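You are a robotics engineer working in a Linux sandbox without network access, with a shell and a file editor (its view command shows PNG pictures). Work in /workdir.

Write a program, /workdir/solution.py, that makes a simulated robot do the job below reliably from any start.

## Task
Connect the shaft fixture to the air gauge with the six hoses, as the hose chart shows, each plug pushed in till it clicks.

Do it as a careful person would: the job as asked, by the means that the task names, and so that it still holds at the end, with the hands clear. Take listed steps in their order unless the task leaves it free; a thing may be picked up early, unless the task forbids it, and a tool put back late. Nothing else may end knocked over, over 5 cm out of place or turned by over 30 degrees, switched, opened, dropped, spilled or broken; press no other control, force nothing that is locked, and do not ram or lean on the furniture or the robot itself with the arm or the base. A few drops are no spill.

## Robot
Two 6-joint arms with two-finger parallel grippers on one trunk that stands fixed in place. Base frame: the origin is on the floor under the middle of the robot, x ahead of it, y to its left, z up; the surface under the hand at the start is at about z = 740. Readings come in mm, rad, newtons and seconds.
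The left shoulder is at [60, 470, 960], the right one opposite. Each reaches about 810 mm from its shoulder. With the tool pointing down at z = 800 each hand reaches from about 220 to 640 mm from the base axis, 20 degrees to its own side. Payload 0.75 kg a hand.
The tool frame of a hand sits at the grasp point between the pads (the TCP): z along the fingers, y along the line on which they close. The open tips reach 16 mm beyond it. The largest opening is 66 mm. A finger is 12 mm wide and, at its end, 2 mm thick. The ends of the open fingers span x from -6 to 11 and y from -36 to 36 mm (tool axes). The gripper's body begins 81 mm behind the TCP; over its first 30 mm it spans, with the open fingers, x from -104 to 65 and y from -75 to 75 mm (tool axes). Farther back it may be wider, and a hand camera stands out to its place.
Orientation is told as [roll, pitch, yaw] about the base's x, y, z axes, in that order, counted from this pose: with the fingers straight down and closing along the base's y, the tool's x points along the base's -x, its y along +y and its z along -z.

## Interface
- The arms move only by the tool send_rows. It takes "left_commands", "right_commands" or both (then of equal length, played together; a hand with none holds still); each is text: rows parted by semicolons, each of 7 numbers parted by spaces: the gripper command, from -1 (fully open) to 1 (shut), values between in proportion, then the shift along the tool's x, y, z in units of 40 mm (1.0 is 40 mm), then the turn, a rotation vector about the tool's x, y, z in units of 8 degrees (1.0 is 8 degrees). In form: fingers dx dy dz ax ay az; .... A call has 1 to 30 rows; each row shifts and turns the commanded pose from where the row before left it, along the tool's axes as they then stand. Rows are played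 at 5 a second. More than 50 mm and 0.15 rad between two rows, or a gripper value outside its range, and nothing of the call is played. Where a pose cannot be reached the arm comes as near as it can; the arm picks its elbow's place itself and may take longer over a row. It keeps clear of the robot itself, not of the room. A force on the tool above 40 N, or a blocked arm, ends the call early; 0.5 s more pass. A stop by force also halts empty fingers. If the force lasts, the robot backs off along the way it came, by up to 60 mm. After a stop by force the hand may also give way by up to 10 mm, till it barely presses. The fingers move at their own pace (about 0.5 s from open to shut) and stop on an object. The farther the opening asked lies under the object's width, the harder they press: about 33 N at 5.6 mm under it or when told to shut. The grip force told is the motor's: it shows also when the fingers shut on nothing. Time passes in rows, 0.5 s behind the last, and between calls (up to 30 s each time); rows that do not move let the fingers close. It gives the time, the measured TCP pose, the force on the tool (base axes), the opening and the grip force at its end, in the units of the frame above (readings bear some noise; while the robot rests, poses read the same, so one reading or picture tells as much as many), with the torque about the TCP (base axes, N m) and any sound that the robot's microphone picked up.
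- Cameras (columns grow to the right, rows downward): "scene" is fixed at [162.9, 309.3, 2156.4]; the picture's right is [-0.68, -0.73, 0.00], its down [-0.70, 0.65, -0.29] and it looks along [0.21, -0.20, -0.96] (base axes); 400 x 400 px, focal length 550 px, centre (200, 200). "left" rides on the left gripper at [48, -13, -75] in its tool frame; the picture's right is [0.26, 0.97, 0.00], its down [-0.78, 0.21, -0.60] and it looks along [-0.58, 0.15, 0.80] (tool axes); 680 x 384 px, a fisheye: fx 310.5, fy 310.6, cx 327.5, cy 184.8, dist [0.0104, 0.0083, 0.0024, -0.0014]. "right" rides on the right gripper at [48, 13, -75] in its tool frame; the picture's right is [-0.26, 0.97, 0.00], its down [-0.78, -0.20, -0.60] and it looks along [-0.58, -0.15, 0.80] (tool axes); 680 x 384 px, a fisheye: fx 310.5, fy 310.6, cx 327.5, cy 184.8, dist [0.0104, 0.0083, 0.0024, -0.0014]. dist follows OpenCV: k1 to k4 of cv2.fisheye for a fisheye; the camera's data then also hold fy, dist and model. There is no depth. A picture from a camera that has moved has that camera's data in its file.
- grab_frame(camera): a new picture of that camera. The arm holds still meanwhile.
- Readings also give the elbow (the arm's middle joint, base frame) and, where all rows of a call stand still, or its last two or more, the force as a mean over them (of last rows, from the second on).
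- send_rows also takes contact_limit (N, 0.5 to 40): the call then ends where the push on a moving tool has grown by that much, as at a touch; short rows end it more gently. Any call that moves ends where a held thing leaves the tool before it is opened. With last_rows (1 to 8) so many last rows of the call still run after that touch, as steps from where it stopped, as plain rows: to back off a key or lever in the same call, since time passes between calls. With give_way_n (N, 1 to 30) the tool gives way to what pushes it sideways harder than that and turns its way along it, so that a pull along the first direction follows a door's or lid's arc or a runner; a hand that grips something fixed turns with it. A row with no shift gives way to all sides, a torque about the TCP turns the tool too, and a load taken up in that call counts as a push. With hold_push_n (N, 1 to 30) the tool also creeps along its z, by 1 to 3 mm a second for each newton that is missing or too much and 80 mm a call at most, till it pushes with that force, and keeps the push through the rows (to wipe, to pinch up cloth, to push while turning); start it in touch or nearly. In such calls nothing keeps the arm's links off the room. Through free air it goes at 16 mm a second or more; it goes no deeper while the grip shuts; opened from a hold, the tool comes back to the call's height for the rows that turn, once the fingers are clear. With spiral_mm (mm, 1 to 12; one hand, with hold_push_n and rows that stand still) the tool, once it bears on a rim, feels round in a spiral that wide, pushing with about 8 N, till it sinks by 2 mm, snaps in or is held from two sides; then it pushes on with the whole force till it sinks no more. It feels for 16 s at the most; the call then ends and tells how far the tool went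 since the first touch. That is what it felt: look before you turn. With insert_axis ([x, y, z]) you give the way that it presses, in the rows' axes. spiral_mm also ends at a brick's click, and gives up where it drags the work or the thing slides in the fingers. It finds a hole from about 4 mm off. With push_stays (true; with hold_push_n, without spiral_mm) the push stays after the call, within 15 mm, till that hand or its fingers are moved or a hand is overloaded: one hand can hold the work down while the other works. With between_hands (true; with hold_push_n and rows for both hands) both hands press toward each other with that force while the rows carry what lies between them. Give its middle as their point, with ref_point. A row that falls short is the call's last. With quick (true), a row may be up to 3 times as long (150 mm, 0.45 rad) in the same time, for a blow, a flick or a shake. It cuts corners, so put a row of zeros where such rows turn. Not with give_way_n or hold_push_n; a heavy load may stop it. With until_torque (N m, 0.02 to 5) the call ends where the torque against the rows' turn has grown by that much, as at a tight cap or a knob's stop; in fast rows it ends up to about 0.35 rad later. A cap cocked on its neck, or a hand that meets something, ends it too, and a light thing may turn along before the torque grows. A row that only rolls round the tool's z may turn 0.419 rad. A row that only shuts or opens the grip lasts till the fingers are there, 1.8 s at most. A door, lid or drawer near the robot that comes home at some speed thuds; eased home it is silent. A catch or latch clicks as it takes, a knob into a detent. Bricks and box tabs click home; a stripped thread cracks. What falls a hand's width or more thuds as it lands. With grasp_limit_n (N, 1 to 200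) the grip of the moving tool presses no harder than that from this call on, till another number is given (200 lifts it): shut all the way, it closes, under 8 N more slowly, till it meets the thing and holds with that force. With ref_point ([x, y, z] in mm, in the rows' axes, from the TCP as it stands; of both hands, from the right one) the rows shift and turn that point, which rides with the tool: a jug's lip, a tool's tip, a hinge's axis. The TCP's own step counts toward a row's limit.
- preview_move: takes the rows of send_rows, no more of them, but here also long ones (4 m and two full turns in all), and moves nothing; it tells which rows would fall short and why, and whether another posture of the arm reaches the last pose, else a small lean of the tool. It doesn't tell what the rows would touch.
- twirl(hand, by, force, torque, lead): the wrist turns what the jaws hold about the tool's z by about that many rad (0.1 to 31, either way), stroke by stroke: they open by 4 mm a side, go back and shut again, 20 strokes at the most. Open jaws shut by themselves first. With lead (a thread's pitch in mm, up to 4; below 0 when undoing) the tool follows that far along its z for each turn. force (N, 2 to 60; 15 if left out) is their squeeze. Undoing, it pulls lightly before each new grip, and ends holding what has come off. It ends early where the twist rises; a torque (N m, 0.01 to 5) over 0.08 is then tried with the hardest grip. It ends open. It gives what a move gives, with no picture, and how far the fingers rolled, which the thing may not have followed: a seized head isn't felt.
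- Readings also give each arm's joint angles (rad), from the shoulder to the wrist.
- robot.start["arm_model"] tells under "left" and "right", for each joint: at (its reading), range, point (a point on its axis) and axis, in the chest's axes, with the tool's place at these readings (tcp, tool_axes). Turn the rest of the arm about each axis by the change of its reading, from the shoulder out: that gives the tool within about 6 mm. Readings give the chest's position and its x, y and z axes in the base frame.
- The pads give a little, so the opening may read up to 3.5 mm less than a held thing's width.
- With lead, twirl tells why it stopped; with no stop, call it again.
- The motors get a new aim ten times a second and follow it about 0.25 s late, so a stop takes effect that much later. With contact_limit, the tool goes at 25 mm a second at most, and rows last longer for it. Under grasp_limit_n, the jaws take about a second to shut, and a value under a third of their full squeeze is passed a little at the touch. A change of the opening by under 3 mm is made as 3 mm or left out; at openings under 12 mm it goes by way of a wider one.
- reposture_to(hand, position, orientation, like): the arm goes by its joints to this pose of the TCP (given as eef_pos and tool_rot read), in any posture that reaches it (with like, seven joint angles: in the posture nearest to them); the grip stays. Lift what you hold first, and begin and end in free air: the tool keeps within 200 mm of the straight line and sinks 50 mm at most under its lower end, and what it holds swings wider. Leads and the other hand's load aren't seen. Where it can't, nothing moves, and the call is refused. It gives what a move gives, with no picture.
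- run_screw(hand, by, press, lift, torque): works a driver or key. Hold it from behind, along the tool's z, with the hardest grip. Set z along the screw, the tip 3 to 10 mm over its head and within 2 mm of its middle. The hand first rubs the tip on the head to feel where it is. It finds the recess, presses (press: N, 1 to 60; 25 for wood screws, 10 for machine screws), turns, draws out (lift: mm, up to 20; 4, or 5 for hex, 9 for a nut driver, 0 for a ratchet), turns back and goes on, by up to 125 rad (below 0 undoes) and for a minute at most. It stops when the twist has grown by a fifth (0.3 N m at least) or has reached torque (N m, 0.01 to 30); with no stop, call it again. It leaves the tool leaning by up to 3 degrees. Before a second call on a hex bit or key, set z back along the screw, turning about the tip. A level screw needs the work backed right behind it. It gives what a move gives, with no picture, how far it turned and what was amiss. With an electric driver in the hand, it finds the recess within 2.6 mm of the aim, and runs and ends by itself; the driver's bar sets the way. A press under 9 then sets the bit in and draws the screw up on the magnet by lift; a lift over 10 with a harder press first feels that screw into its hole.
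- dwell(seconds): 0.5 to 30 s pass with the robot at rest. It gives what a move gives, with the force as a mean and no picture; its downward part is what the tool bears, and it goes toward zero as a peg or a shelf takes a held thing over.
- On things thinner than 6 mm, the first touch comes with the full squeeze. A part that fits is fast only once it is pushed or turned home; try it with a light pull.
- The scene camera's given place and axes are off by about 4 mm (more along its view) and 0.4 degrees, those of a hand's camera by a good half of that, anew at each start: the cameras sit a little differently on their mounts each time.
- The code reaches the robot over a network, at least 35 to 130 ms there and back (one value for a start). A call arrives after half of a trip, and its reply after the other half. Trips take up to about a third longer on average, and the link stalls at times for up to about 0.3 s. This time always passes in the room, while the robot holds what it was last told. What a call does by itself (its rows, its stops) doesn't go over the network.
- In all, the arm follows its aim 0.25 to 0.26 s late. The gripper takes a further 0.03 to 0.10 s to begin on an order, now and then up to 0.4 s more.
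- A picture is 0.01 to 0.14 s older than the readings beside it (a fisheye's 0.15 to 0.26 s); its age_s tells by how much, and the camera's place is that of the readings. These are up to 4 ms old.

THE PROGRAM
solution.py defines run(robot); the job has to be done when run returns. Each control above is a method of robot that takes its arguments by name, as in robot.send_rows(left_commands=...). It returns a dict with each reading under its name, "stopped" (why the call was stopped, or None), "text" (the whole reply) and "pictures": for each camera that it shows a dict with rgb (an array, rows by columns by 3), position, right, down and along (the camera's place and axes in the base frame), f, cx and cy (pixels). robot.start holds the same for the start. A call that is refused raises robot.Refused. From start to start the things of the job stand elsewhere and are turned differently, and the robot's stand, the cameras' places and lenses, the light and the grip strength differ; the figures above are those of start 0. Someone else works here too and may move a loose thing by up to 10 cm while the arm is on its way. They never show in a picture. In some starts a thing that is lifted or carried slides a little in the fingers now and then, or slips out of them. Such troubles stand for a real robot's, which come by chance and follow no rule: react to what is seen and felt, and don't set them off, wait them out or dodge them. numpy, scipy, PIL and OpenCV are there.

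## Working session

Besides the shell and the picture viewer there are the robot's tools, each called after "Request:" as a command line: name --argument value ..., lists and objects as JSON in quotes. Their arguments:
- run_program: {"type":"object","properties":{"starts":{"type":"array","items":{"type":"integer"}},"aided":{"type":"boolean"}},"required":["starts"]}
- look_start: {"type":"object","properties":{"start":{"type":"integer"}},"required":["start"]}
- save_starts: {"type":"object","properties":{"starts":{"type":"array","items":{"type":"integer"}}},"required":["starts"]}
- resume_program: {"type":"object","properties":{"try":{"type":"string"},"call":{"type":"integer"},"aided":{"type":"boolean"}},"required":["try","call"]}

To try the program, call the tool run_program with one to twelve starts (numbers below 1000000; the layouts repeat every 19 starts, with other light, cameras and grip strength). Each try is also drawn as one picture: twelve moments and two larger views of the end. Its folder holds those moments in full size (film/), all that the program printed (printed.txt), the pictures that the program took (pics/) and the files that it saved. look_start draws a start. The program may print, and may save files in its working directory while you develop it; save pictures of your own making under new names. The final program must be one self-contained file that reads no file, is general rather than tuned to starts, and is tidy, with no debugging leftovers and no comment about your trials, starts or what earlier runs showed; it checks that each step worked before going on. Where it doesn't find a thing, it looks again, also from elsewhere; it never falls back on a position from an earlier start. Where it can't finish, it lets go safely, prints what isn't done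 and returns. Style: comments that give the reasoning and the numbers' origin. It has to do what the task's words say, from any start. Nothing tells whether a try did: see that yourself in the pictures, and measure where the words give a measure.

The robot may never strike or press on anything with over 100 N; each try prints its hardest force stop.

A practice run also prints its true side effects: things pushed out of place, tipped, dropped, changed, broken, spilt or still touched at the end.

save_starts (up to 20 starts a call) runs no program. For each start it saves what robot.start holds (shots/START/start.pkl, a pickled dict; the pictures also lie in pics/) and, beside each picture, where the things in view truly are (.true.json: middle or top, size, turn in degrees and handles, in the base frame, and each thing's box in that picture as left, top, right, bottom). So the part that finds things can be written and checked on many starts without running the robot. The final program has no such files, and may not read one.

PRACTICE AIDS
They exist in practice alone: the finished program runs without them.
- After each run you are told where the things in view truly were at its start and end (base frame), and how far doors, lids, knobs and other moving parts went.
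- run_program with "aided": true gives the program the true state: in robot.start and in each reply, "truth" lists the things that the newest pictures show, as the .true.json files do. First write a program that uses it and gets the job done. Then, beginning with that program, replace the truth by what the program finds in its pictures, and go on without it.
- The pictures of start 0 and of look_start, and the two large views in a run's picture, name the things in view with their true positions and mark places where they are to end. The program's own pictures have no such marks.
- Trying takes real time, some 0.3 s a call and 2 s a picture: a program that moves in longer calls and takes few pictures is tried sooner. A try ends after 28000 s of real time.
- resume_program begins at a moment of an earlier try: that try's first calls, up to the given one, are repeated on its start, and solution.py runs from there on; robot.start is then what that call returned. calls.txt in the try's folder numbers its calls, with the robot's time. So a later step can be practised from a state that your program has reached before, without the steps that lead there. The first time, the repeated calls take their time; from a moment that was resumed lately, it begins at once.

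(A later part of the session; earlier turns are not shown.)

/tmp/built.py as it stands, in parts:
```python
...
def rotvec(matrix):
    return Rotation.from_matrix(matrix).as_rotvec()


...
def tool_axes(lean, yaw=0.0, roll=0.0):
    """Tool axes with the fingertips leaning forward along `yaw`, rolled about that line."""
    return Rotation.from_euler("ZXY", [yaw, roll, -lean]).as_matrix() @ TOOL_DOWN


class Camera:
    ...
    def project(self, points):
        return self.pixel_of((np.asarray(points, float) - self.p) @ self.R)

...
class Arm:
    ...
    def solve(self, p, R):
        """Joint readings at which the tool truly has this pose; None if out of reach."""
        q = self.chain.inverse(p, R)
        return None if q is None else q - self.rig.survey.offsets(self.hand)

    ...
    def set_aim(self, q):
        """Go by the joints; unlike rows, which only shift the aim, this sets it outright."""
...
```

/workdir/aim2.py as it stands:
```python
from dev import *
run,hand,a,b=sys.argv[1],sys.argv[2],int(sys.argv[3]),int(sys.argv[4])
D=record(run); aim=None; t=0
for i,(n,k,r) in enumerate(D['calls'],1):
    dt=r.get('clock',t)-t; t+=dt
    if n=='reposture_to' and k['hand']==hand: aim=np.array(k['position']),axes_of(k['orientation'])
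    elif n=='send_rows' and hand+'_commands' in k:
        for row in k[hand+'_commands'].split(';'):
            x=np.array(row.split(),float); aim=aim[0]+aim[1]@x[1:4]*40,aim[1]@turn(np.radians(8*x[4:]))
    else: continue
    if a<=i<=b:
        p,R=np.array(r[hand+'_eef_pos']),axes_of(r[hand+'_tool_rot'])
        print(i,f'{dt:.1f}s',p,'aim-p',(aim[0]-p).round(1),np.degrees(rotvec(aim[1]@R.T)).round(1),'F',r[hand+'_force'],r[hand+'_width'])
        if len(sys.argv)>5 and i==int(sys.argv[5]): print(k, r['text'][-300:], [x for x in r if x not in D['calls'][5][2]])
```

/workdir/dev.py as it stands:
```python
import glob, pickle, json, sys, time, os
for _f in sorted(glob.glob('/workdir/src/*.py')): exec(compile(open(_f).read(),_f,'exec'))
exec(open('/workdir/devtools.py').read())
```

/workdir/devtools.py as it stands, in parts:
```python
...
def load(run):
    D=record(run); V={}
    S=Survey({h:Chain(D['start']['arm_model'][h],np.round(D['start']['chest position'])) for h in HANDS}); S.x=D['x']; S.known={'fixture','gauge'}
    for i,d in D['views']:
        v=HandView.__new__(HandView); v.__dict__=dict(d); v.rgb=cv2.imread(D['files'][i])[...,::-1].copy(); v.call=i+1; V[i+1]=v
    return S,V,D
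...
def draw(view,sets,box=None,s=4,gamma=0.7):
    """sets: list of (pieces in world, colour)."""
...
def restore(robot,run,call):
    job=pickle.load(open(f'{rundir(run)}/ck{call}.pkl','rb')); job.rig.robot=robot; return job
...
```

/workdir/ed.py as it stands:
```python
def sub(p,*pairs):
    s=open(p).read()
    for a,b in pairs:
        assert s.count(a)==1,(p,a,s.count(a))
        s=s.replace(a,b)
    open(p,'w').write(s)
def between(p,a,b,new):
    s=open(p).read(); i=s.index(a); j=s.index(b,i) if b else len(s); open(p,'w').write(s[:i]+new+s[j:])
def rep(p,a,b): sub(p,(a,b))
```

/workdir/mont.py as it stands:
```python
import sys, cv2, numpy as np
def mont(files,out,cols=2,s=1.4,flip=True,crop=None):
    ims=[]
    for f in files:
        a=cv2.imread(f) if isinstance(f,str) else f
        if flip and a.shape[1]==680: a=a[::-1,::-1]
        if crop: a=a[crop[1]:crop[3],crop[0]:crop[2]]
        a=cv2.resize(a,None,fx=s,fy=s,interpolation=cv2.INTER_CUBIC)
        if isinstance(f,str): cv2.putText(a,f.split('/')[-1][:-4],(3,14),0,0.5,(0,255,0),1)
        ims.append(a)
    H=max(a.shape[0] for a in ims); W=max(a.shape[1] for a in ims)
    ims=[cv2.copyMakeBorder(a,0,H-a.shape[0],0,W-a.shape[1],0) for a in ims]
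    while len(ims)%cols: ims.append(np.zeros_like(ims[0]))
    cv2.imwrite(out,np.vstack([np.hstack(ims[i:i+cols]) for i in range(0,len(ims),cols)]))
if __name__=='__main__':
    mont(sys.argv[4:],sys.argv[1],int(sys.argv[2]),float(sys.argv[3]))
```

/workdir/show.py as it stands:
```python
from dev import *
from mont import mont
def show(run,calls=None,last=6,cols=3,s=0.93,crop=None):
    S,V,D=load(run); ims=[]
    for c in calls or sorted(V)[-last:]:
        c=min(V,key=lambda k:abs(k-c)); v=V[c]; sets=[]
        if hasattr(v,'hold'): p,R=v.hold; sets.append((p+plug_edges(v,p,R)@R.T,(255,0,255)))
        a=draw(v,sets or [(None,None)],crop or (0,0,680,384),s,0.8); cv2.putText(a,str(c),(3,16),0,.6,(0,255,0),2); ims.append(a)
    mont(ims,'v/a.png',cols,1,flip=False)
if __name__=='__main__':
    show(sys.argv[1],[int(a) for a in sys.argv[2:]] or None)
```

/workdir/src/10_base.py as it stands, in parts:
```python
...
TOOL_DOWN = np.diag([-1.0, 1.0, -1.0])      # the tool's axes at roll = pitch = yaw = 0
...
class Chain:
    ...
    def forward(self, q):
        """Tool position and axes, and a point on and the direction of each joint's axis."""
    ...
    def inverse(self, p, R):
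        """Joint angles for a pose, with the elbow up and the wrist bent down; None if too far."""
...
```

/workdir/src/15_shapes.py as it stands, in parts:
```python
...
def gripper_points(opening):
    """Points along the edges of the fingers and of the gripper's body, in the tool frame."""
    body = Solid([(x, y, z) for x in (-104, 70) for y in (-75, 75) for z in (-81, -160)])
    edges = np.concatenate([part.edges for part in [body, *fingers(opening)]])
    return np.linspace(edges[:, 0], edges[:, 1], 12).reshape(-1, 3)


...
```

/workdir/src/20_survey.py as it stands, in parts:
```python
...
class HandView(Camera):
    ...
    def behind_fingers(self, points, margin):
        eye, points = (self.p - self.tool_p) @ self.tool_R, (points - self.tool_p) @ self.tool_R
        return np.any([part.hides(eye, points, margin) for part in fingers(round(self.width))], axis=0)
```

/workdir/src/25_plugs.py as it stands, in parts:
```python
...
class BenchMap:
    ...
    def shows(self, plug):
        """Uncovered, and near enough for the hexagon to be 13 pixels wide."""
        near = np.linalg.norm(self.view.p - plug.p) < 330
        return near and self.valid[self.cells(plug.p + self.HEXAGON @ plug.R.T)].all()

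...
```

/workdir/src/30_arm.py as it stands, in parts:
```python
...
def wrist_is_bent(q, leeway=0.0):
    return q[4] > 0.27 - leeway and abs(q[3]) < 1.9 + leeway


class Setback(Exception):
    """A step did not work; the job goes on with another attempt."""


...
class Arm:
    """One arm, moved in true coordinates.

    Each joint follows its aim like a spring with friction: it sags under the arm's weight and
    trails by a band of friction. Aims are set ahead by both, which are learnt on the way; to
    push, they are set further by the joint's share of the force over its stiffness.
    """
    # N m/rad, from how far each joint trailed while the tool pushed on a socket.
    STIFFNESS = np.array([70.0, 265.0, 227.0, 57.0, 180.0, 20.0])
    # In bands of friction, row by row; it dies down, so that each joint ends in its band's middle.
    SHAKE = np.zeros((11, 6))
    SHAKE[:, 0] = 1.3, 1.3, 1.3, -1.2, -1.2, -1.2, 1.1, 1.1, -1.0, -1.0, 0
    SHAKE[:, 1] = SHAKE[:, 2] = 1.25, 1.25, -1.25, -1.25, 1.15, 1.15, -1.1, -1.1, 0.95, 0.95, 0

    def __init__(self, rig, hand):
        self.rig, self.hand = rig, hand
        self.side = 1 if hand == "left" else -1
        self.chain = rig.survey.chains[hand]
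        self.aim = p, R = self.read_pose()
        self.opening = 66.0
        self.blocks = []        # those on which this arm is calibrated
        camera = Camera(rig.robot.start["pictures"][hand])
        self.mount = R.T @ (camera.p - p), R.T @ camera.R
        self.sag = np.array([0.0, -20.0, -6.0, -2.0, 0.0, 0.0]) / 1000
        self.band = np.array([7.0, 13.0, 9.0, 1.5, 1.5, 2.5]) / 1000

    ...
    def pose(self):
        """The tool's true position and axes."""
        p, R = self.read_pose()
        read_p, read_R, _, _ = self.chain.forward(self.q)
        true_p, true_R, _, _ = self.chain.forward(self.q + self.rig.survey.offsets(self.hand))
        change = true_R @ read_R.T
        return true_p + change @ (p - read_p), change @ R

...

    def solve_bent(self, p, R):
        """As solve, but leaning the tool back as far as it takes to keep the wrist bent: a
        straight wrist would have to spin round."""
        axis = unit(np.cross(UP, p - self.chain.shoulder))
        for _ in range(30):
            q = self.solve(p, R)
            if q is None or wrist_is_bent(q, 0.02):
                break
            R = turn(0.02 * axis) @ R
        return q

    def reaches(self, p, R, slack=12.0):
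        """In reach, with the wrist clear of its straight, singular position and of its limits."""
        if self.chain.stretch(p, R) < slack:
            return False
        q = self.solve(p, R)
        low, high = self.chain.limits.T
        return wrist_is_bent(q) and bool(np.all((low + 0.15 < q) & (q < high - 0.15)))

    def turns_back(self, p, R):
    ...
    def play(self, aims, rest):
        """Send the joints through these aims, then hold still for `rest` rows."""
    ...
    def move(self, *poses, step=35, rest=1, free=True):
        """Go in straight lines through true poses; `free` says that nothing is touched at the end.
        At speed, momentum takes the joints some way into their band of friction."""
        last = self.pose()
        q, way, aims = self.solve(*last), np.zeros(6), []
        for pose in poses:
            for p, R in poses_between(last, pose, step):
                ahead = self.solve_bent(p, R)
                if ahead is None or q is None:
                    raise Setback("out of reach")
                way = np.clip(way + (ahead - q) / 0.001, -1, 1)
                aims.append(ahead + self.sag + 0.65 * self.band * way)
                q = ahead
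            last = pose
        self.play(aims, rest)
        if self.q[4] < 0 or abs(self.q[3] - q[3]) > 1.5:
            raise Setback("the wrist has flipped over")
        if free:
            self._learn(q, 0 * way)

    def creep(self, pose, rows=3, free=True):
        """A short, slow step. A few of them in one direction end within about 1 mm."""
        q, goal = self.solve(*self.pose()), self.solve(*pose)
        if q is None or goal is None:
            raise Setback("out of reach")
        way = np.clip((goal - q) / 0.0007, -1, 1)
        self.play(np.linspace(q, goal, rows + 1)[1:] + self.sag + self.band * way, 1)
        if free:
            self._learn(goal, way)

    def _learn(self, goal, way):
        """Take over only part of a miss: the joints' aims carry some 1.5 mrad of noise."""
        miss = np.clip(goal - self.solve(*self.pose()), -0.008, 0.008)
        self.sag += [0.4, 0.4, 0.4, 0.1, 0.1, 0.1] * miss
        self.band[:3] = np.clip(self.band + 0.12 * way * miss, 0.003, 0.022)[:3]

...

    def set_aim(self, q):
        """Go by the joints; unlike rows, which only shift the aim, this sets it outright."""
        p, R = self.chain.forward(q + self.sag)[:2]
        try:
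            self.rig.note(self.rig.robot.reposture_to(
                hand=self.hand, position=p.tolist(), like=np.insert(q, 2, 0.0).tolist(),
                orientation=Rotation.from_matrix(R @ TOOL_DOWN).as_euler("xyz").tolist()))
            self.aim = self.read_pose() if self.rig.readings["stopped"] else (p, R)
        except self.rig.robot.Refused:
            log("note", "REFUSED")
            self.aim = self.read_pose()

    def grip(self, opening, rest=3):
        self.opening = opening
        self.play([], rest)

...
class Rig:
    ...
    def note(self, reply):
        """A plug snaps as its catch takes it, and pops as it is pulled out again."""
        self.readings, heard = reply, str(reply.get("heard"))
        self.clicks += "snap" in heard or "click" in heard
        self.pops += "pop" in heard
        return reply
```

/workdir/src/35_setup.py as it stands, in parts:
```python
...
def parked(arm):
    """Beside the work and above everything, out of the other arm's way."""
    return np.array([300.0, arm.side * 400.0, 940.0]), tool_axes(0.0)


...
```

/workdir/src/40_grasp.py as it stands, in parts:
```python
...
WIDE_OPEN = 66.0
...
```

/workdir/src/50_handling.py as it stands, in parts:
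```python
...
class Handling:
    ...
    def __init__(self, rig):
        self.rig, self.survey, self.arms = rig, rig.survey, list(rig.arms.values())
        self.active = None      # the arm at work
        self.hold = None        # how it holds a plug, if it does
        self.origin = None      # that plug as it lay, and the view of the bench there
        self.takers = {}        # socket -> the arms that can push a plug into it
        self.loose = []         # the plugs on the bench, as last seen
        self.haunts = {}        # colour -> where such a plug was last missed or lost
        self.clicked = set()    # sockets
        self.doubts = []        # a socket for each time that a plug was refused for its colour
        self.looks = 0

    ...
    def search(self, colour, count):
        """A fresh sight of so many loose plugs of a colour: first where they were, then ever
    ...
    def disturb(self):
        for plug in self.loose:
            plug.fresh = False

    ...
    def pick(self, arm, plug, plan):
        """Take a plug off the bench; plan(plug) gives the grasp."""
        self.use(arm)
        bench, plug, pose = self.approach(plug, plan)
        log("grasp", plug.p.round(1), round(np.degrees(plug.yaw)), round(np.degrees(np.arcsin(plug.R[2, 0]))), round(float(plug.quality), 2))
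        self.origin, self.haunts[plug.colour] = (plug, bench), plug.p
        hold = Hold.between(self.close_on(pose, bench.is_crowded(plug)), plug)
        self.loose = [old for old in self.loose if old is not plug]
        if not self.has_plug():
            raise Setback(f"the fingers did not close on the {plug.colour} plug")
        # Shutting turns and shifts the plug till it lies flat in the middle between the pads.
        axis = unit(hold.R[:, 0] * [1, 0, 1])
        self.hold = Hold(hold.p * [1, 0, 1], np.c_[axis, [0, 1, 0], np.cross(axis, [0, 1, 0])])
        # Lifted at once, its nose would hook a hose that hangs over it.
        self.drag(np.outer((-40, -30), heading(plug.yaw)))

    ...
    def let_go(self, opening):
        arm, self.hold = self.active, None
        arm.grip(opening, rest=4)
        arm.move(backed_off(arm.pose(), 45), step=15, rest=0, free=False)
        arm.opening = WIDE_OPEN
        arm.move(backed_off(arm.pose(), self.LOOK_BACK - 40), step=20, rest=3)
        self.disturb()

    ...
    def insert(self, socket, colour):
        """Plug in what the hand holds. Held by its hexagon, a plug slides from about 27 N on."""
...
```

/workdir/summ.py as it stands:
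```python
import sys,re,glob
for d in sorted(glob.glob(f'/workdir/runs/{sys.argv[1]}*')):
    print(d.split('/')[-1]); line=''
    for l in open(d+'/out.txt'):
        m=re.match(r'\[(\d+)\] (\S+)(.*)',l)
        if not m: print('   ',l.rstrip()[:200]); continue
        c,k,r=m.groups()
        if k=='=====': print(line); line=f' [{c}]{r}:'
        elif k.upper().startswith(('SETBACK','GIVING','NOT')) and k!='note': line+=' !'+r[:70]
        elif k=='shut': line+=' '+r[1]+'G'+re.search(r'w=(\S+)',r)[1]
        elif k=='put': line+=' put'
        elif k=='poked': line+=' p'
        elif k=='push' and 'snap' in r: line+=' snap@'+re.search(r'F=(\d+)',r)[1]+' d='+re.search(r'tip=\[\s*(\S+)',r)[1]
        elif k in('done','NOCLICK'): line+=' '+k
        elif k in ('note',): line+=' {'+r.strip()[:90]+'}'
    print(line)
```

Request:
resume_program --try "035_start90" --call 1

```text
start 90: the program ran to its end; ended at 9 s after 42 calls; force stops 0; side effects: none; picture: runs/037_start90/film.png
truly, at the start (base frame, mm): red air hose middle [299.0, 1.0, 746.0]; red hose plug middle [401.0, 83.0, 747.0], turned -43.0 degrees; red hose plug middle [427.0, 37.0, 747.0], turned 29.0 degrees; blue air hose middle [282.0, -209.0, 743.0]; blue hose plug middle [403.0, -158.0, 747.0], turned -164.0 degrees; blue hose plug middle [416.0, -213.0, 747.0], turned 176.0 degrees; yellow air hose middle [337.0, 188.0, 743.0]; yellow hose plug middle [469.0, 197.0, 747.0], turned 173.0 degrees; yellow hose plug middle [461.0, 142.0, 747.0], turned 172.0 degrees; green air hose middle [278.0, -446.0, 743.0]; green hose plug middle [389.0, -373.0, 747.0], turned -151.0 degrees; green hose plug middle [409.0, -426.0, 747.0], turned -165.0 degrees; black air hose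 middle [301.0, -9.0, 744.0]; black hose plug middle [436.0, -17.0, 747.0], turned 159.0 degrees; black hose plug middle [415.0, -72.0, 747.0], turned -3.0 degrees; white air hose middle [357.0, -295.0, 743.0]
truly, at the end (base frame, mm): red air hose middle [299.0, 1.0, 746.0]; red hose plug middle [401.0, 83.0, 747.0], turned -43.0 degrees; red hose plug middle [427.0, 37.0, 747.0], turned 29.0 degrees; blue air hose middle [282.0, -209.0, 743.0]; blue hose plug middle [403.0, -158.0, 747.0], turned -164.0 degrees; blue hose plug middle [416.0, -213.0, 747.0], turned 176.0 degrees; yellow air hose middle [337.0, 188.0, 743.0]; yellow hose plug middle [469.0, 197.0, 747.0], turned 173.0 degrees; yellow hose plug middle [461.0, 142.0, 747.0], turned 172.0 degrees; green air hose middle [278.0, -446.0, 743.0]; green hose plug middle [389.0, -373.0, 747.0], turned -151.0 degrees; green hose plug middle [409.0, -426.0, 747.0], turned -165.0 degrees; black air hose middle [301.0, -9.0, 744.0]; black hose plug middle [436.0, -17.0, 747.0], turned 159.0 degrees; black hose plug middle [415.0, -72.0, 747.0], turned -3.0 degrees; white air hose middle [357.0, -295.0, 743.0]
```

```bash
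cd /workdir && cp old/solution_030.py solution.py; d=$(ls -d runs/03[6-9]*_start90 | tail -1); python - $d <<'E'
import pickle,sys,re
R=pickle.load(open(sys.argv[1]+'/res.pkl','rb'))
print(R[20][:3],R[20][4]['text'][:600]); 
E
```

```text
(-100, -90, 0) right hand would fall short: row 12, 13, 14, 15 (row 12: the arm would meet the robot's body; short by 8.0 mm and 0.0 rad; no clear posture reaches the last pose from here)
```

```bash
cd /workdir && python - <<'E'
from dev import *
import re
R=pickle.load(open('runs/037_start90/res.pkl','rb'))
job=restore(None,'035_start90',66); arm=job.rig.arms['right']
xs=list(range(380,170,-15))
for y,yaw,lean,ok,r in R:
    m=re.search(r'row (\d+): ([^;]*); short by ([\d.]+)',r['text'])
    mine=next((x for x,o in zip(xs,ok) if not o),None)
    if not m: print(y,yaw,lean,'-',mine,end=' | '); continue
    k=int(m[1]); x=xs[max(k-2,0)]+float(m[3]); Rr=tool_axes(np.radians(lean),np.radians(yaw)); pts=np.array([x,y,765.])+gripper_points(66.)@Rr.T
    print(y,yaw,lean,f'x={x:.0f}',m[2][-12:],'mine',mine,'r',round(np.hypot(x,y)),'rb',np.hypot(*pts[:,:2].T).min().round(),'xb',pts[:,0].min().round(),end='\n')
E
```

```text
-300 -90 0 x=238 robot's body mine None r 383 rb 282.0 xb 163.0
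-300 -90 25 x=254 robot's body mine None r 393 rb 246.0 xb 179.0
-300 -45 0 x=239 robot's body mine None r 384 rb 311.0 xb 136.0
-300 -45 25 x=266 robot's body mine None r 401 rb 269.0 xb 120.0
-300 0 0 x=206 robot's body mine None r 364 rb 263.0 xb 136.0
-300 0 25 x=272 robot's body mine 380 r 405 rb 265.0 xb 141.0
-300 45 0 x=241 robot's body mine None r 385 rb 308.0 xb 138.0
-300 45 25 x=265 robot's body mine 380 r 400 rb 325.0 xb 119.0
-300 90 0 x=238 robot's body mine None r 383 rb 255.0 xb 163.0
-300 90 25 x=253 robot's body mine None r 392 rb 299.0 xb 178.0
-200 -90 0 x=238 robot's body mine None r 311 rb 208.0 xb 163.0
-200 -90 25 x=254 robot's body mine None r 323 rb 192.0 xb 179.0
-200 -45 0 x=239 robot's body mine None r 312 rb 241.0 xb 136.0
-200 -45 25 x=266 robot's body mine None r 333 rb 198.0 xb 120.0
-200 0 0 x=209 robot's body mine None r 289 rb 187.0 xb 139.0
-200 0 25 x=273 robot's body mine None r 338 rb 189.0 xb 142.0
-200 45 0 x=241 robot's body mine None r 313 rb 237.0 xb 138.0
-200 45 25 x=265 robot's body mine 380 r 332 rb 254.0 xb 119.0
-200 90 0 x=238 robot's body mine None r 311 rb 189.0 xb 163.0
-200 90 25 x=253 robot's body mine 215 r 323 rb 226.0 xb 178.0
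-100 -90 0 x=238 robot's body mine None r 258 rb 166.0 xb 163.0
-100 -90 25 x=254 robot's body mine 185 r 273 rb 179.0 xb 179.0
-100 -45 0 x=239 robot's body mine None r 259 rb 171.0 xb 136.0
-100 -45 25 x=266 robot's body mine None r 284 rb 135.0 xb 120.0
-100 0 0 x=232 robot's body mine None r 253 rb 164.0 xb 162.0
-100 0 25 x=274 robot's body mine None r 292 rb 145.0 xb 143.0
-100 45 0 x=239 robot's body mine None r 259 rb 167.0 xb 136.0
-100 45 25 x=267 robot's body mine 380 r 285 rb 185.0 xb 121.0
-100 90 0 x=238 robot's body mine None r 258 rb 163.0 xb 163.0
-100 90 25 x=253 robot's body mine 230 r 272 rb 182.0 xb 178.0
0 -90 0 x=238 robot's body mine None r 238 rb 163.0 xb 163.0
0 -90 25 x=419 is stretched mine 380 r 419 rb 344.0 xb 344.0
0 -45 0 x=239 robot's body mine None r 239 rb 137.0 xb 136.0
0 -45 25 x=264 robot's body mine 380 r 264 rb 125.0 xb 118.0
0 0 0 x=230 robot's body mine None r 230 rb 160.0 xb 160.0
0 0 25 x=271 robot's body mine None r 271 rb 140.0 xb 140.0
0 45 0 x=239 robot's body mine None r 239 rb 137.0 xb 136.0
0 45 25 x=264 robot's body mine None r 264 rb 125.0 xb 118.0
0 90 0 x=238 robot's body mine None r 238 rb 163.0 xb 163.0
0 90 25 x=253 robot's body mine None r 253 rb 178.0 xb 178.0
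```

```bash
cd /workdir && python summ.py 035_start88 | sed 's/the fingers did not close on the/miss/; s/something is in the fingers. way/INWAY/; s/stopped in row [0-9]* //' | cut -c1-130 | sed -n '3,22p'; python summ.py 035_start105 | sed 's/the fingers did not close on the/miss/; s/something is in the fingers. way/INWAY/; s/stopped in row [0-9]* //g; s/the force on the tool passed its limi/FORCE/g' | cut -c1-130 | sed -n '3,45p'
```

```text
 [68] blue: {B [425, -116] 6} rG14.6 put
 [87] blue: {B [388, 23] 46} lG14.6 p snap@25 d=17.8 done
 [118] blue: {1 [429, -156] -52} rG14.6 p snap@27 d=15.8 done {order ['red', 'whi', 'yel', 'bla', 'gre'] 1.8}
 [153] red: {A [466, 101] -30} lG14.6 p snap@23 d=14.5 done
 [186] red: {2 [441, 50] -19} lG12.9 put
 [208] red: {2 [497, -1] -16} lG14.6 put
 [226] red: {2 [440, -37] -31} rG14.6 p snap@27 d=15.4 done {order ['whi', 'yel', 'bla', 'gre'] 1.6}
 [259] white: {F [392, -164] -86} rG14.6 p snap@25 d=14.6 done
 [292] white: {5 [354, -158] -69} rG14.6 p snap@23 d=14.1 done {order ['bla', 'yel', 'gre'] 0.8}
 [324] black: {E [480, -112] -17} rG14.6 p p NOCLICK snap@27 d=19.1 done
 [441] black: ! no black plug is in sight.
 [492] black: ! no black plug is in sight.
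 [544] black: ! no black plug is in sight.
 [596] black: ! no black plug is in sight.
 [648] black: ! no black plug is in sight.
 [700] black: ! no black plug is in sight.
 [752] black: ! no black plug is in sight.
 [804] black: ! no black plug is in sight.
 [856] black: ! no black plug is in sight.
 [908] black: ! no black plug is in sight.
 [66] blue: {B [374, -118] 32} rG14.6 put
 [88] blue: {B [360, -66] 37} lG14.3 put
 [106] blue: {B [434, -150] -37} rG14.6 put
 [129] blue: {B [391, 145] 49} lG14.6 p snap@25 d=15.9 done
 [165] blue: {1 [509, 13] 22} rG14.6 put
 [186] blue: {1 [481, -87] -12} rG14.6 p snap@27 d=15.4 done {order ['whi', 'bla', 'red', 'yel', 'gre'] 1.9}
 [218] white: {5 [358, -174] -84} rG14.6 p NOCLICK snap@30 d=9.5 done
 [273] white: {F [440, -230] -117} rG14.3 ! the plug in the hand does not look white. put
 [294] white: {F [401, -244] -49} rG14.6 p snap@27 d=20.5 done {order ['bla', 'red', 'yel', 'gre'] 0.9}
 [334] black: {E [435, -11] -46} rG14.3 p ! the plug sits badly in the fingers. put
 [363] black: {E [415, -70] -29} rG14.6 ! the plug in the hand does not look black. ! while laying the plug down: (right hand): th
 [381] black: ! (right hand): FORCEt
 [383] black: ! (right hand): FORCEt
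 [385] black: ! (right hand): FORCEt
 [387] black: ! (right hand): FORCEt
 [389] black: ! (right hand): FORCEt
 [391] black: ! (right hand): FORCEt
 [393] black: ! (right hand): FORCEt
 [395] black: ! (right hand): FORCEt
 [397] black: ! (right hand): FORCEt
 [399] black: ! (right hand): FORCEt
 [401] black: ! (right hand): FORCEt
 [403] black: ! (right hand): FORCEt {order ['red', 'yel', 'gre'] 0.0}
 [405] red: ! (right hand): FORCEt
 [407] red: {A [425, 106] 32} lG14.6 p snap@23 d=15.1 done
 [440] red: {2 [491, 65] 38} rG14.3 put
 [464] red: {2 [448, -22] -14} rG14.6 p snap@29 d=18.9 done {order ['yel', 'gre'] 0.0}
 [497] yellow: {4 [490, 207] 8} lG14.6 put
 [518] yellow: {C [480, 263] 30} lG14.6 p snap@27 d=17.5 done
 [552] yellow: {4 [445, -18] -30} rG14.3 p snap@27 d=16.6 done {order ['gre'] 0}
 [593] green: {3 [488, -390] 29} rG14.6 p snap@27 d=16.4 done
 [626] green: {D [519, -438] -32} rG14.6 p p p snap@25 d=15.2 done
 [677] check: {order ['bla'] 0}
 [699] black: {6 [502, -251] 118} ! the black hose is out of reach.
 [703] black: {E [397, -121] -67} ! (right hand): the held thing left the tool; the comm
 [721] black: {E [393, -113] -58} {tug [367, -13] -79} rG6.8
 [751] black: {6 [510, -266] 125} ! the black hose is out of reach.
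 [763] black: {6 [389, -113] -63} rG0.0 ! miss black plug.
 [792] black: {E [402, -101] -44} {tug [392, -73] -59} rG4.8 ! (right hand): the arm was blocked; the commanded pos ! socket F is 
 [849] black: {6 [376, -120] -75} ! the black plug is not where it was.
 [853] black: {E [368, -83] 99} ! the black plug is not where it was.
 [870] black: {6 [501, -253] 133} ! the black hose is out of reach.
 [890] black: {6 [377, -133] -84} ! the black plug is not where it was.
```

```bash
cd /workdir && awk -F'[][]' '($2>=372 && $2<=384)' runs/035_start105/out.txt | grep -v " scan \| ===== " | sed 's/(the readings are from after the stop); the commanded pose is now the measured one//; s/the force on the tool passed its limit//' | cut -c1-150; python aim2.py 035_start105 right 374 386; python aim2.py 035_start105 right 404 409;  python show.py 035_start105 365 376 700; cp v/a.png v/b.png; python show.py 035_start88 326 394 402; python -c "
import cv2,numpy as np
cv2.imwrite('v/a.png',np.vstack([cv2.imread('v/b.png'),cv2.imread('v/a.png')]))"
```

```text
[373] down r t=666 err=[-2.   3.4  1.3] F=[-5.8, -6.7, 3.7] w=24.5 
[374] shut r t=668 err=[-0.2  5.2  1.2] F=[-1.1, 2.3, 2.6] w=14.6 
[377] wide r t=673 strength=0.65 x=[1.2 0.1 0.3] angles=[-0.  -0.2  2.9] F=[-2.6, -1.6, 3.7] w=14.6 
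[377] hold r t=673 x=[1.2 0.1 0.3] angles=[-0.  -0.2  2.9] strength=0.67 F=[-2.6, -1.6, 3.7] w=14.6 
[377] inspect r t=673 tip=[-27.1   3.4   2.8] F=[-2.6, -1.6, 3.7] w=14.6 
[377] colour white black
[378] Setback: the plug in the hand does not look black.
[380] Setback while laying the plug down: stopped in row 11 (right hand):  at 52 N .
[383] Setback: stopped in row 5 (right hand):  at 57 N .
374 2.0s [411.  -72.5 760.2] aim-p [ 9.3 -2.4 10. ] [ 0.8 -0.9 -0.6] F [-1.1, 2.3, 2.6] 14.6
375 1.4s [394.2 -63.8 763.8] aim-p [-15.1  18.9  14.9] [ 1.9 -0.7  1.6] F [3.1, -5.4, 0.7] 14.6
376 3.4s [475.3 -29.6 799.1] aim-p [7.5 0.8 8.6] [ 1.2 -1.  -0.6] F [-2.6, -1.6, 3.7] 14.6
378 2.8s [477.9 -31.7 790.8] aim-p [-0.   8.3 22.3] [ 1.9 -1.4  0.4] F [7.8, 8.0, -1.5] 14.6
379 2.7s [ 405.8 -125.   830. ] aim-p [-68.3 -37.2 -47.3] [-4.7  3.2 -8. ] F [7.4, 3.2, -5.4] 14.6
380 0.8s [ 407.4 -123.3  830.2] aim-p [ 1.5  1.1 12.1] [ 0.9 -0.8 -0.3] F [7.2, 6.4, -5.1] 14.6
381 2.1s [ 408.7 -120.7  830.7] aim-p [ 0.2 -1.5 11.6] [ 0.3 -0.4 -0.7] F [0.4, 0.5, -0.9] 24.8
382 2.2s [ 403.  -141.1  848.5] aim-p [-114.7   18.5   98.2] [ 1.7 18.7 19.1] F [2.5, -1.4, -4.7] 66.0
383 0.8s [ 404.1 -140.2  847.2] aim-p [ 1.9  1.  13.2] [ 1.  -1.2 -0. ] F [6.0, 6.7, -4.2] 66.0
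384 1.6s [ 407.8 -144.8  854.4] aim-p [-101.    27.8   92.8] [ 1.  15.1 16.4] F [9.1, 4.9, -6.0] 66.0
385 0.8s [ 409.4 -143.2  852.8] aim-p [ 1.8  0.1 14.4] [ 0.9 -1.1 -0.2] F [7.7, 8.1, -5.6] 66.0
386 1.5s [ 409.9 -144.3  858. ] aim-p [-118.3   47.8   89.6] [ 0.5 12.9 14.7] F [10.0, 6.5, -7.4] 66.0
404 1.1s [ 409.4 -149.2  856.8] aim-p [-111.3   15.9   88.3] [-1.8  8.4 12.8] F [7.9, 6.0, -10.0] 66.0
405 0.8s [ 412.4 -148.5  857.3] aim-p [ 0.3  0.6 12.1] [ 0.8 -0.6 -0. ] F [7.3, 6.1, -6.5] 66.0
406 1.2s [ 399.5 -180.   859.4] aim-p [-105.6 -223.1   87.8] [-1.9  8.1 11.6] F [-2.0, -2.7, 0.4] 66.0
407 0.9s [ 398.3 -179.   857.3] aim-p [ 4.6 -0.4 12.8] [ 1.  -1.4 -0.1] F [5.4, 5.6, -1.3] 66.0
408 2.6s [ 292.3 -401.2  944.3] aim-p [ 1.6 -1.9  2.9] [ 0.3 -0.7 -0.1] F [3.7, 1.9, 0.4] 66.0
```

View /workdir/v/a.png

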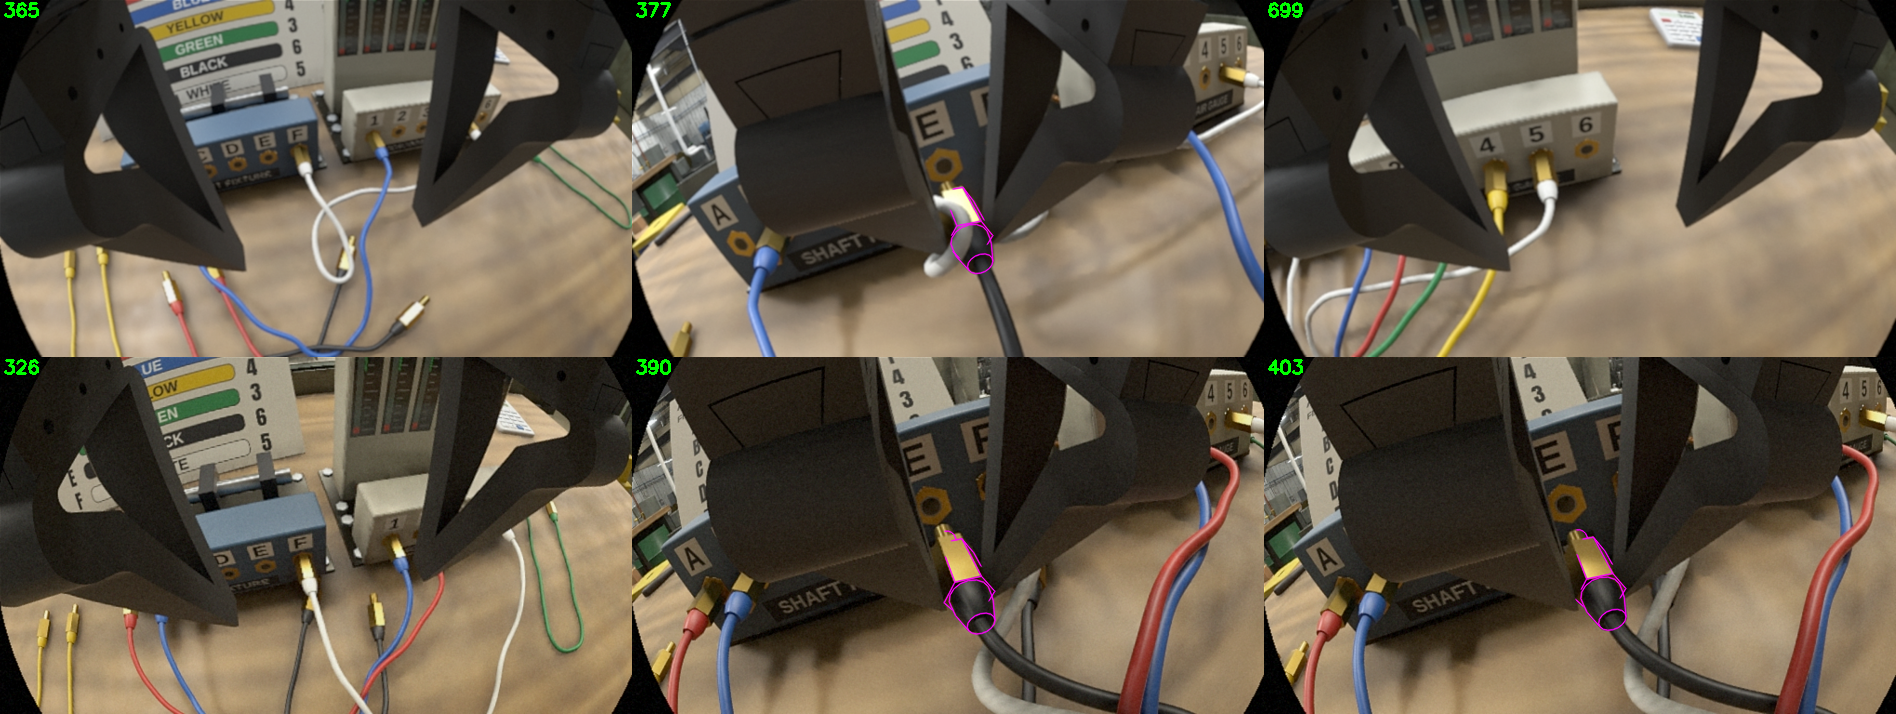

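```bash
cd /workdir && python - <<'E'
from dev import *
from mont import mont
S,V,D=load('035_start88')
job=restore(None,'035_start88',441)
P=np.array([[541.,-101,749]]); L=[]
for c,v in V.items():
    if 436<c<600 and v.shows(P)[0] and not v.behind_fingers(P,3)[0]: L.append((np.linalg.norm(v.p-P),c))
L=sorted(L)[:14]; print([(round(a),c) for a,c in L])
ims=[]
for _,c in [L[0],L[3],L[8]]:
    v=V[c]; u=v.project(P)[0]; a=draw(v,[(None,None)],(int(u[0]-105),int(u[1]-130),210,190),3,0.8); cv2.putText(a,str(c),(3,16),0,.6,(0,255,0),2); ims.append(a)
mont(ims,'v/a.png',3,1,flip=False)
E
sed -n '/def body/,/def socket\b/p;/def obstacles/,/^$/p' src/20_survey.py | head -40
```

```text
[(251, 441), (307, 553), (308, 501), (310, 445), (313, 449), (319, 443), (333, 447), (386, 509), (386, 561), (389, 487), (390, 457), (392, 539), (394, 591), (394, 503)]
    def body(self, name):
        """A block with its base plate, measured in the pictures; x runs inward from the face."""
        middle, inward = self.block(name)
        sizes = [((0, 130), 107, (-45, 38)), ((-4, 140), 119, (-45, -39))]
        if name == "gauge":
            sizes.append(((92, 170), 110, (-45, 300)))
        return [box(middle, inward, *size) for size in sizes]

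    def obstacles(self):
    def obstacles(self):
        """The blocks, and the plugs in them with the first 20 mm of hose, which hardly gives way."""
        """The blocks, and the plugs in them with the first 20 mm of hose, which hardly gives way."""
        mouths = [(self.socket(*socket), self.block(socket[0])[1]) for socket in self.filled]
        mouths = [(self.socket(*socket), self.block(socket[0])[1]) for socket in self.filled]
        plugs = [Solid([*box(mouth, inward, (-38, 0), 8, (-8, 8)).corners, mouth - 58 * inward])
        plugs = [Solid([*box(mouth, inward, (-38, 0), 8, (-8, 8)).corners, mouth - 58 * inward])
                 for mouth, inward in mouths]
                 for mouth, inward in mouths]
        return plugs + [part for name in sorted(self.known) for part in self.body(name)]
        return plugs + [part for name in sorted(self.known) for part in self.body(name)]


    def place(self, view):
        """Give a hand's view its true place, and the true tool pose at that moment."""
        x = self.x[self.ARM[view.hand]:][:12]
        chain = self.chains[view.hand]
        read_p, read_R, _, _ = chain.forward(view.q)
        p, R, view.joint_points, view.joint_axes = chain.forward(view.q + x[:6])
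        change = R @ read_R.T
        view.p = p + change @ (view.told_p - read_p) + R @ x[6:9]
        view.R = turn(R @ x[9:12]) @ change @ view.told_R
        view.tool_R = change @ view.told_R @ view.mount_R.T
        view.tool_p = view.p - view.tool_R @ (view.mount_p + x[6:9])
        return view

    def anchor(self, view):
        """Tie the camera's mount to the fingertips that it sees; tells whether they were clear."""
        shift, strength = fit_edges(view, lambda p, R: finger_edges(view, p, R),
                                    lambda x: (view.tool_p + view.tool_R @ x, view.tool_R), np.zeros(3), [3.5] * 3)
        if strength < 0.65:
```

View /workdir/v/a.png

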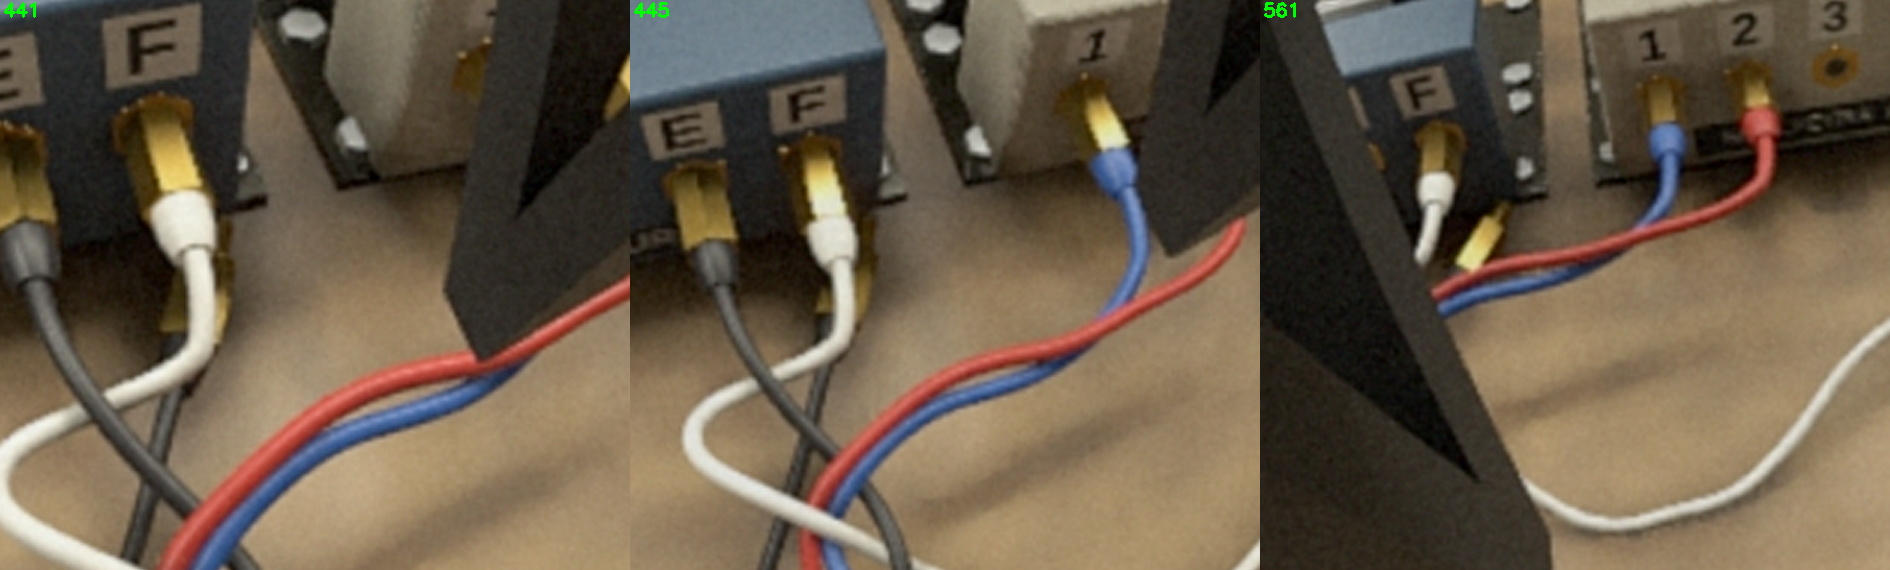

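```bash
cd /workdir && cat > solution.py <<'E'
import sys; sys.path.insert(0,'/workdir')
from dev import *
import re
def run(robot):
    job=restore(robot,'035_start90',66); rig=job.rig; rig.readings=robot.start; f=open('out.txt','w')
    for arm in rig.arms.values(): arm.set_aim(arm.solve(*parked(arm)))
    def row(a,b): return "-1 "+" ".join(f"{x:.5f}" for x in np.r_[(b[0]-a[0])@a[1]/40,np.degrees(rotvec(a[1].T@b[1]))/8])
    xs=list(range(380,130,-15))
    for hand,y in (('right',-100),('right',-400),('left',30)):
      arm=rig.arms[hand]
      for yaw,lean in ((0,0),(0,25),(0,35),(-arm.side*-60,25),(arm.side*-100,25),(170,22)):
        o=[]
        for z in (757,780,800,820,850,880,930):
            R=tool_axes(np.radians(lean),np.radians(yaw)); P=[(np.array([380.,y,860]),R)]+[(np.array([x,y,z]),R) for x in xs]
            t=robot.preview_move(**{hand+'_commands':';'.join(row(a,b) for a,b in zip([arm.aim]+P,P))})['text']
            m=re.search(r'row (\d+): ([^;]*); short by ([\d.]+)',t)
            o.append('-' if not m else f"{xs[max(int(m[1])-2,0)]+float(m[3]):.0f}{'' if 'body' in m[2] else '?'}")
        print(hand,y,yaw,lean,*o,file=f)
E
```

```text
(no output)
```

Request:
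resume_program --try "035_start90" --call 1

```text
start 90: the program ran to its end; ended at 19 s after 128 calls; force stops 0; side effects: none; picture: runs/038_start90/film.png
truly, at the start (base frame, mm): red air hose middle [299.0, 1.0, 746.0]; red hose plug middle [401.0, 83.0, 747.0], turned -43.0 degrees; red hose plug middle [427.0, 37.0, 747.0], turned 29.0 degrees; blue air hose middle [282.0, -209.0, 743.0]; blue hose plug middle [403.0, -158.0, 747.0], turned -164.0 degrees; blue hose plug middle [416.0, -213.0, 747.0], turned 176.0 degrees; yellow air hose middle [337.0, 188.0, 743.0]; yellow hose plug middle [469.0, 197.0, 747.0], turned 173.0 degrees; yellow hose plug middle [461.0, 142.0, 747.0], turned 172.0 degrees; green air hose middle [278.0, -446.0, 743.0]; green hose plug middle [389.0, -373.0, 747.0], turned -151.0 degrees; green hose plug middle [409.0, -426.0, 747.0], turned -165.0 degrees; black air hose middle [301.0, -9.0, 744.0]; black hose plug middle [436.0, -17.0, 747.0], turned 159.0 degrees; black hose plug middle [415.0, -72.0, 747.0], turned -3.0 degrees; white air hose middle [357.0, -295.0, 743.0]
truly, at the end (base frame, mm): red air hose middle [299.0, 1.0, 746.0]; red hose plug middle [401.0, 83.0, 747.0], turned -43.0 degrees; red hose plug middle [427.0, 37.0, 747.0], turned 29.0 degrees; blue air hose middle [282.0, -209.0, 743.0]; blue hose plug middle [403.0, -158.0, 747.0], turned -164.0 degrees; blue hose plug middle [416.0, -213.0, 747.0], turned 176.0 degrees; yellow air hose middle [337.0, 188.0, 743.0]; yellow hose plug middle [469.0, 197.0, 747.0], turned 173.0 degrees; yellow hose plug middle [461.0, 142.0, 747.0], turned 172.0 degrees; green air hose middle [278.0, -446.0, 743.0]; green hose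 plug middle [389.0, -373.0, 747.0], turned -151.0 degrees; green hose plug middle [409.0, -426.0, 747.0], turned -165.0 degrees; black air hose middle [301.0, -9.0, 744.0]; black hose plug middle [436.0, -17.0, 747.0], turned 159.0 degrees; black hose plug middle [415.0, -72.0, 747.0], turned -3.0 degrees; white air hose middle [357.0, -295.0, 743.0]
```

```bash
cd /workdir && cp old/solution_030.py solution.py; cat $(ls -d runs/03[6-9]*_start90 | tail -1)/out.txt
```

```text
right -100 0 0 239 206 196 192 187 - -
right -100 0 25 272 274 225 203 180 - -
right -100 0 35 280 280 280 210 177 - -
right -100 -60 25 269 253 251 234 210 - -
right -100 100 25 248 236 233 224 214 - -
right -100 170 22 193 194 194 192 189 - -
right -400 0 0 239 211 203 197 189 179 147
right -400 0 25 272 271 240 235 213 189 174
right -400 0 35 343? 283? 279 248 237 209 188
right -400 -60 25 269 253 251 235 218 201 163
right -400 100 25 248 239 237 229 219 204 159
right -400 170 22 213 194 193 192 189 182 147
left 30 0 0 238 206 197 192 188 - -
left 30 0 25 271 272 224 202 182 - -
left 30 0 35 279 280 280 210 179 - -
left 30 60 25 269 253 251 234 210 - -
left 30 -100 25 248 236 233 224 214 - -
left 30 170 22 473? 473? 473? 473? 473? 473? 473?
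```

```bash
cd /workdir && python - <<'E'
from ed import *
p='src/30_arm.py'
sub(p,
('''    # In bands of friction, row by row;''','''    # Rad: how far each joint's aim lies from its reading over the bench, give or take 0.025.
    SAG = np.array([0.0, -20.0, -6.0, -2.0, 0.0, 0.0]) / 1000
    # In bands of friction, row by row;'''),
("        self.sag = np.array([0.0, -20.0, -6.0, -2.0, 0.0, 0.0]) / 1000\n","        self.sag = self.SAG.copy()\n"),
('''    def solve_bent(self, p, R):''','''    def fine_q(self):
        """The joint readings as worked out from the tool's pose, which is told more finely."""
        q = self.solve(*self.pose())
        return self.q if q is None else q

    def solve_bent(self, p, R):'''),
('''        """In reach, with the wrist clear of its straight, singular position and of its limits."""
''','''        """In reach, with the wrist clear of its straight, singular position and of its limits,
        and the hand clear of the robot's stand."""
'''),
('''        return wrist_is_bent(q) and bool(np.all((low + 0.15 < q) & (q < high - 0.15)))
''','''        return wrist_is_bent(q) and bool(np.all((low + 0.15 < q) & (q < high - 0.15))) \\
            and clears_stand(*self.chain.forward(q)[:2])
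'''),
('''class Setback(Exception):''','''def clears_stand(p, R):
    """By preview_move, the stand keeps a low hand out to x = 250, and to 280 if it leans back over it."""
    return p[0] > 256 + 70 * max(R[0, 2], 0) - max(p[2] - 800, 0) / 2


class Setback(Exception):'''),
("        q, way, aims = self.solve(*last), np.zeros(6), []\n","        q, way, aims = self.fine_q(), np.zeros(6), []\n"),
("                if ahead is None or q is None:\n","                if ahead is None:\n"),
('''            raise Setback("the wrist has flipped over")
        if free:
''','''            raise Setback("the wrist has flipped over")
        if self.trails():
            self.play([], 2)
        if self.trails():
            # Where a row falls short, the robot keeps the aim that it got to and doesn't tell;
            # all later rows would be off by as much.
            log("note", "RESYNC", (1000 * (q - self.q)).round().astype(int).tolist())
            self.set_aim(q)
        if free:
'''),
('''        q, goal = self.solve(*self.pose()), self.solve(*pose)
        if q is None or goal is None:
''','''        q, goal = self.fine_q(), self.solve(*pose)
        if goal is None:
'''),
('''        miss = np.clip(goal - self.solve(*self.pose()), -0.008, 0.008)
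        self.sag += [0.4, 0.4, 0.4, 0.1, 0.1, 0.1] * miss
''','''        if self.trails():
            return
        miss = np.clip(goal - self.fine_q(), -0.008, 0.008)
        self.sag = np.clip(self.sag + [0.4, 0.4, 0.4, 0.1, 0.1, 0.1] * miss, self.SAG - 0.025, self.SAG + 0.025)
'''),
('''    def _learn(self, goal, way):''','''    def trails(self):
        """Whether a joint is farther from its aim than sag and friction account for."""
        aim = self.chain.inverse(*self.aim)
        return aim is None or np.abs(aim - self.sag - self.q).max() > 0.033

    def relax(self):
        """Stop pulling on whatever holds the hand back."""
        if self.trails():
            self.set_aim(self.q)

    def _learn(self, goal, way):'''))
s=open(p).read()
a=s.index('    def set_aim(self, q):'); b=s.index('    def grip(self')
s=s[:a]+'''    def set_aim(self, q):
        """Go by the joints; unlike rows, which only shift the aim, this sets it outright. If
        the arm can't get there, it stays where it is."""
        for _ in range(2):
            self.aim = p, R = self.chain.forward(q + self.sag)[:2]
            with contextlib.suppress(self.rig.robot.Refused):
                if not self.rig.note(self.rig.robot.reposture_to(
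                        hand=self.hand, position=p.tolist(), like=np.insert(q, 2, 0.0).tolist(),
                        orientation=Rotation.from_matrix(R @ TOOL_DOWN).as_euler("xyz").tolist()))["stopped"]:
                    return
            log("note", "REFUSED")
            q = self.q
        self.aim = self.chain.forward(q + self.sag)[:2]

'''+s[b:]
open(p,'w').write(s)

p='src/50_handling.py'
sub(p,
('''        arm, self.hold = self.active, None
        arm.grip(opening, rest=4)
''','''        arm, self.hold = self.active, None
        arm.relax()
        arm.grip(opening, rest=4)
'''),
('''        self.hold = None
        self.disturb()
        if arm.opening < WIDE_OPEN:
''','''        self.hold = None
        self.disturb()
        arm.set_aim(arm.q)
        if arm.opening < WIDE_OPEN:
'''))
E
sed -n 1,14p src/10_base.py; cat head.txt | tail -22; cat build.py
```

```text
import copy
import functools
import itertools

import cv2
import numpy as np
from scipy.optimize import least_squares
from scipy.spatial import ConvexHull
from scipy.spatial.transform import Rotation

HANDS = ("left", "right")
UP = np.array([0.0, 0.0, 1.0])
TOOL_DOWN = np.diag([-1.0, 1.0, -1.0])      # the tool's axes at roll = pitch = yaw = 0
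JOINTS = [0, 1, 3, 4, 5, 6]                 # the third of the seven listed joints is a dummy
"""Connect the shaft fixture to the air gauge with the six hoses, as the hose chart shows.

1. Each arm finds the rows of sockets with its hand camera and looks at them from several sides.
   The readings are some degrees off, while a socket's chamfer forgives less than 2 mm; so these
   views also calibrate the arm.
2. The left camera reads the chart: a letter and a number for each colour.
3. Hose by hose, each plug is found on the bench, gripped by its hexagon, measured in the fingers,
   lined up with its socket and pushed till it clicks. A plug that the arm for its socket can't
   reach is first laid where it can; one that is covered is drawn out by its hose.
4. Each plug has to have clicked and to be seen in its socket, right away and again at the end.

A step that doesn't work raises a Setback: the hand lays down what it holds, gets clear, and the
job goes on with a new look.

Lengths are in mm, forces in N and angles in rad unless said otherwise. A pose is a pair of a
position and a matrix with the axes as columns, in the base frame. The sizes of the things were
measured in the hand cameras' pictures; their places are all found anew.
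"""
import glob,re,sys
parts=[open('/workdir/head.txt').read().rstrip('\n')]
for i,f in enumerate(sorted(glob.glob('/workdir/src/*.py'))):
    L=[l for l in open(f).read().split('\n') if not re.match(r'\s*(log\(|trace\(|checkpoint\(|view\.hold = )',l)]
    parts.append('\n'.join(L).strip('\n'))
text=parts[0]+'\n'+'\n\n\n'.join(parts[1:])+'\n'
compile(text,'solution.py','exec'); open(sys.argv[1] if len(sys.argv)>1 else '/workdir/solution.py','w').write(text); print(text.count('\n'),'lines')
```

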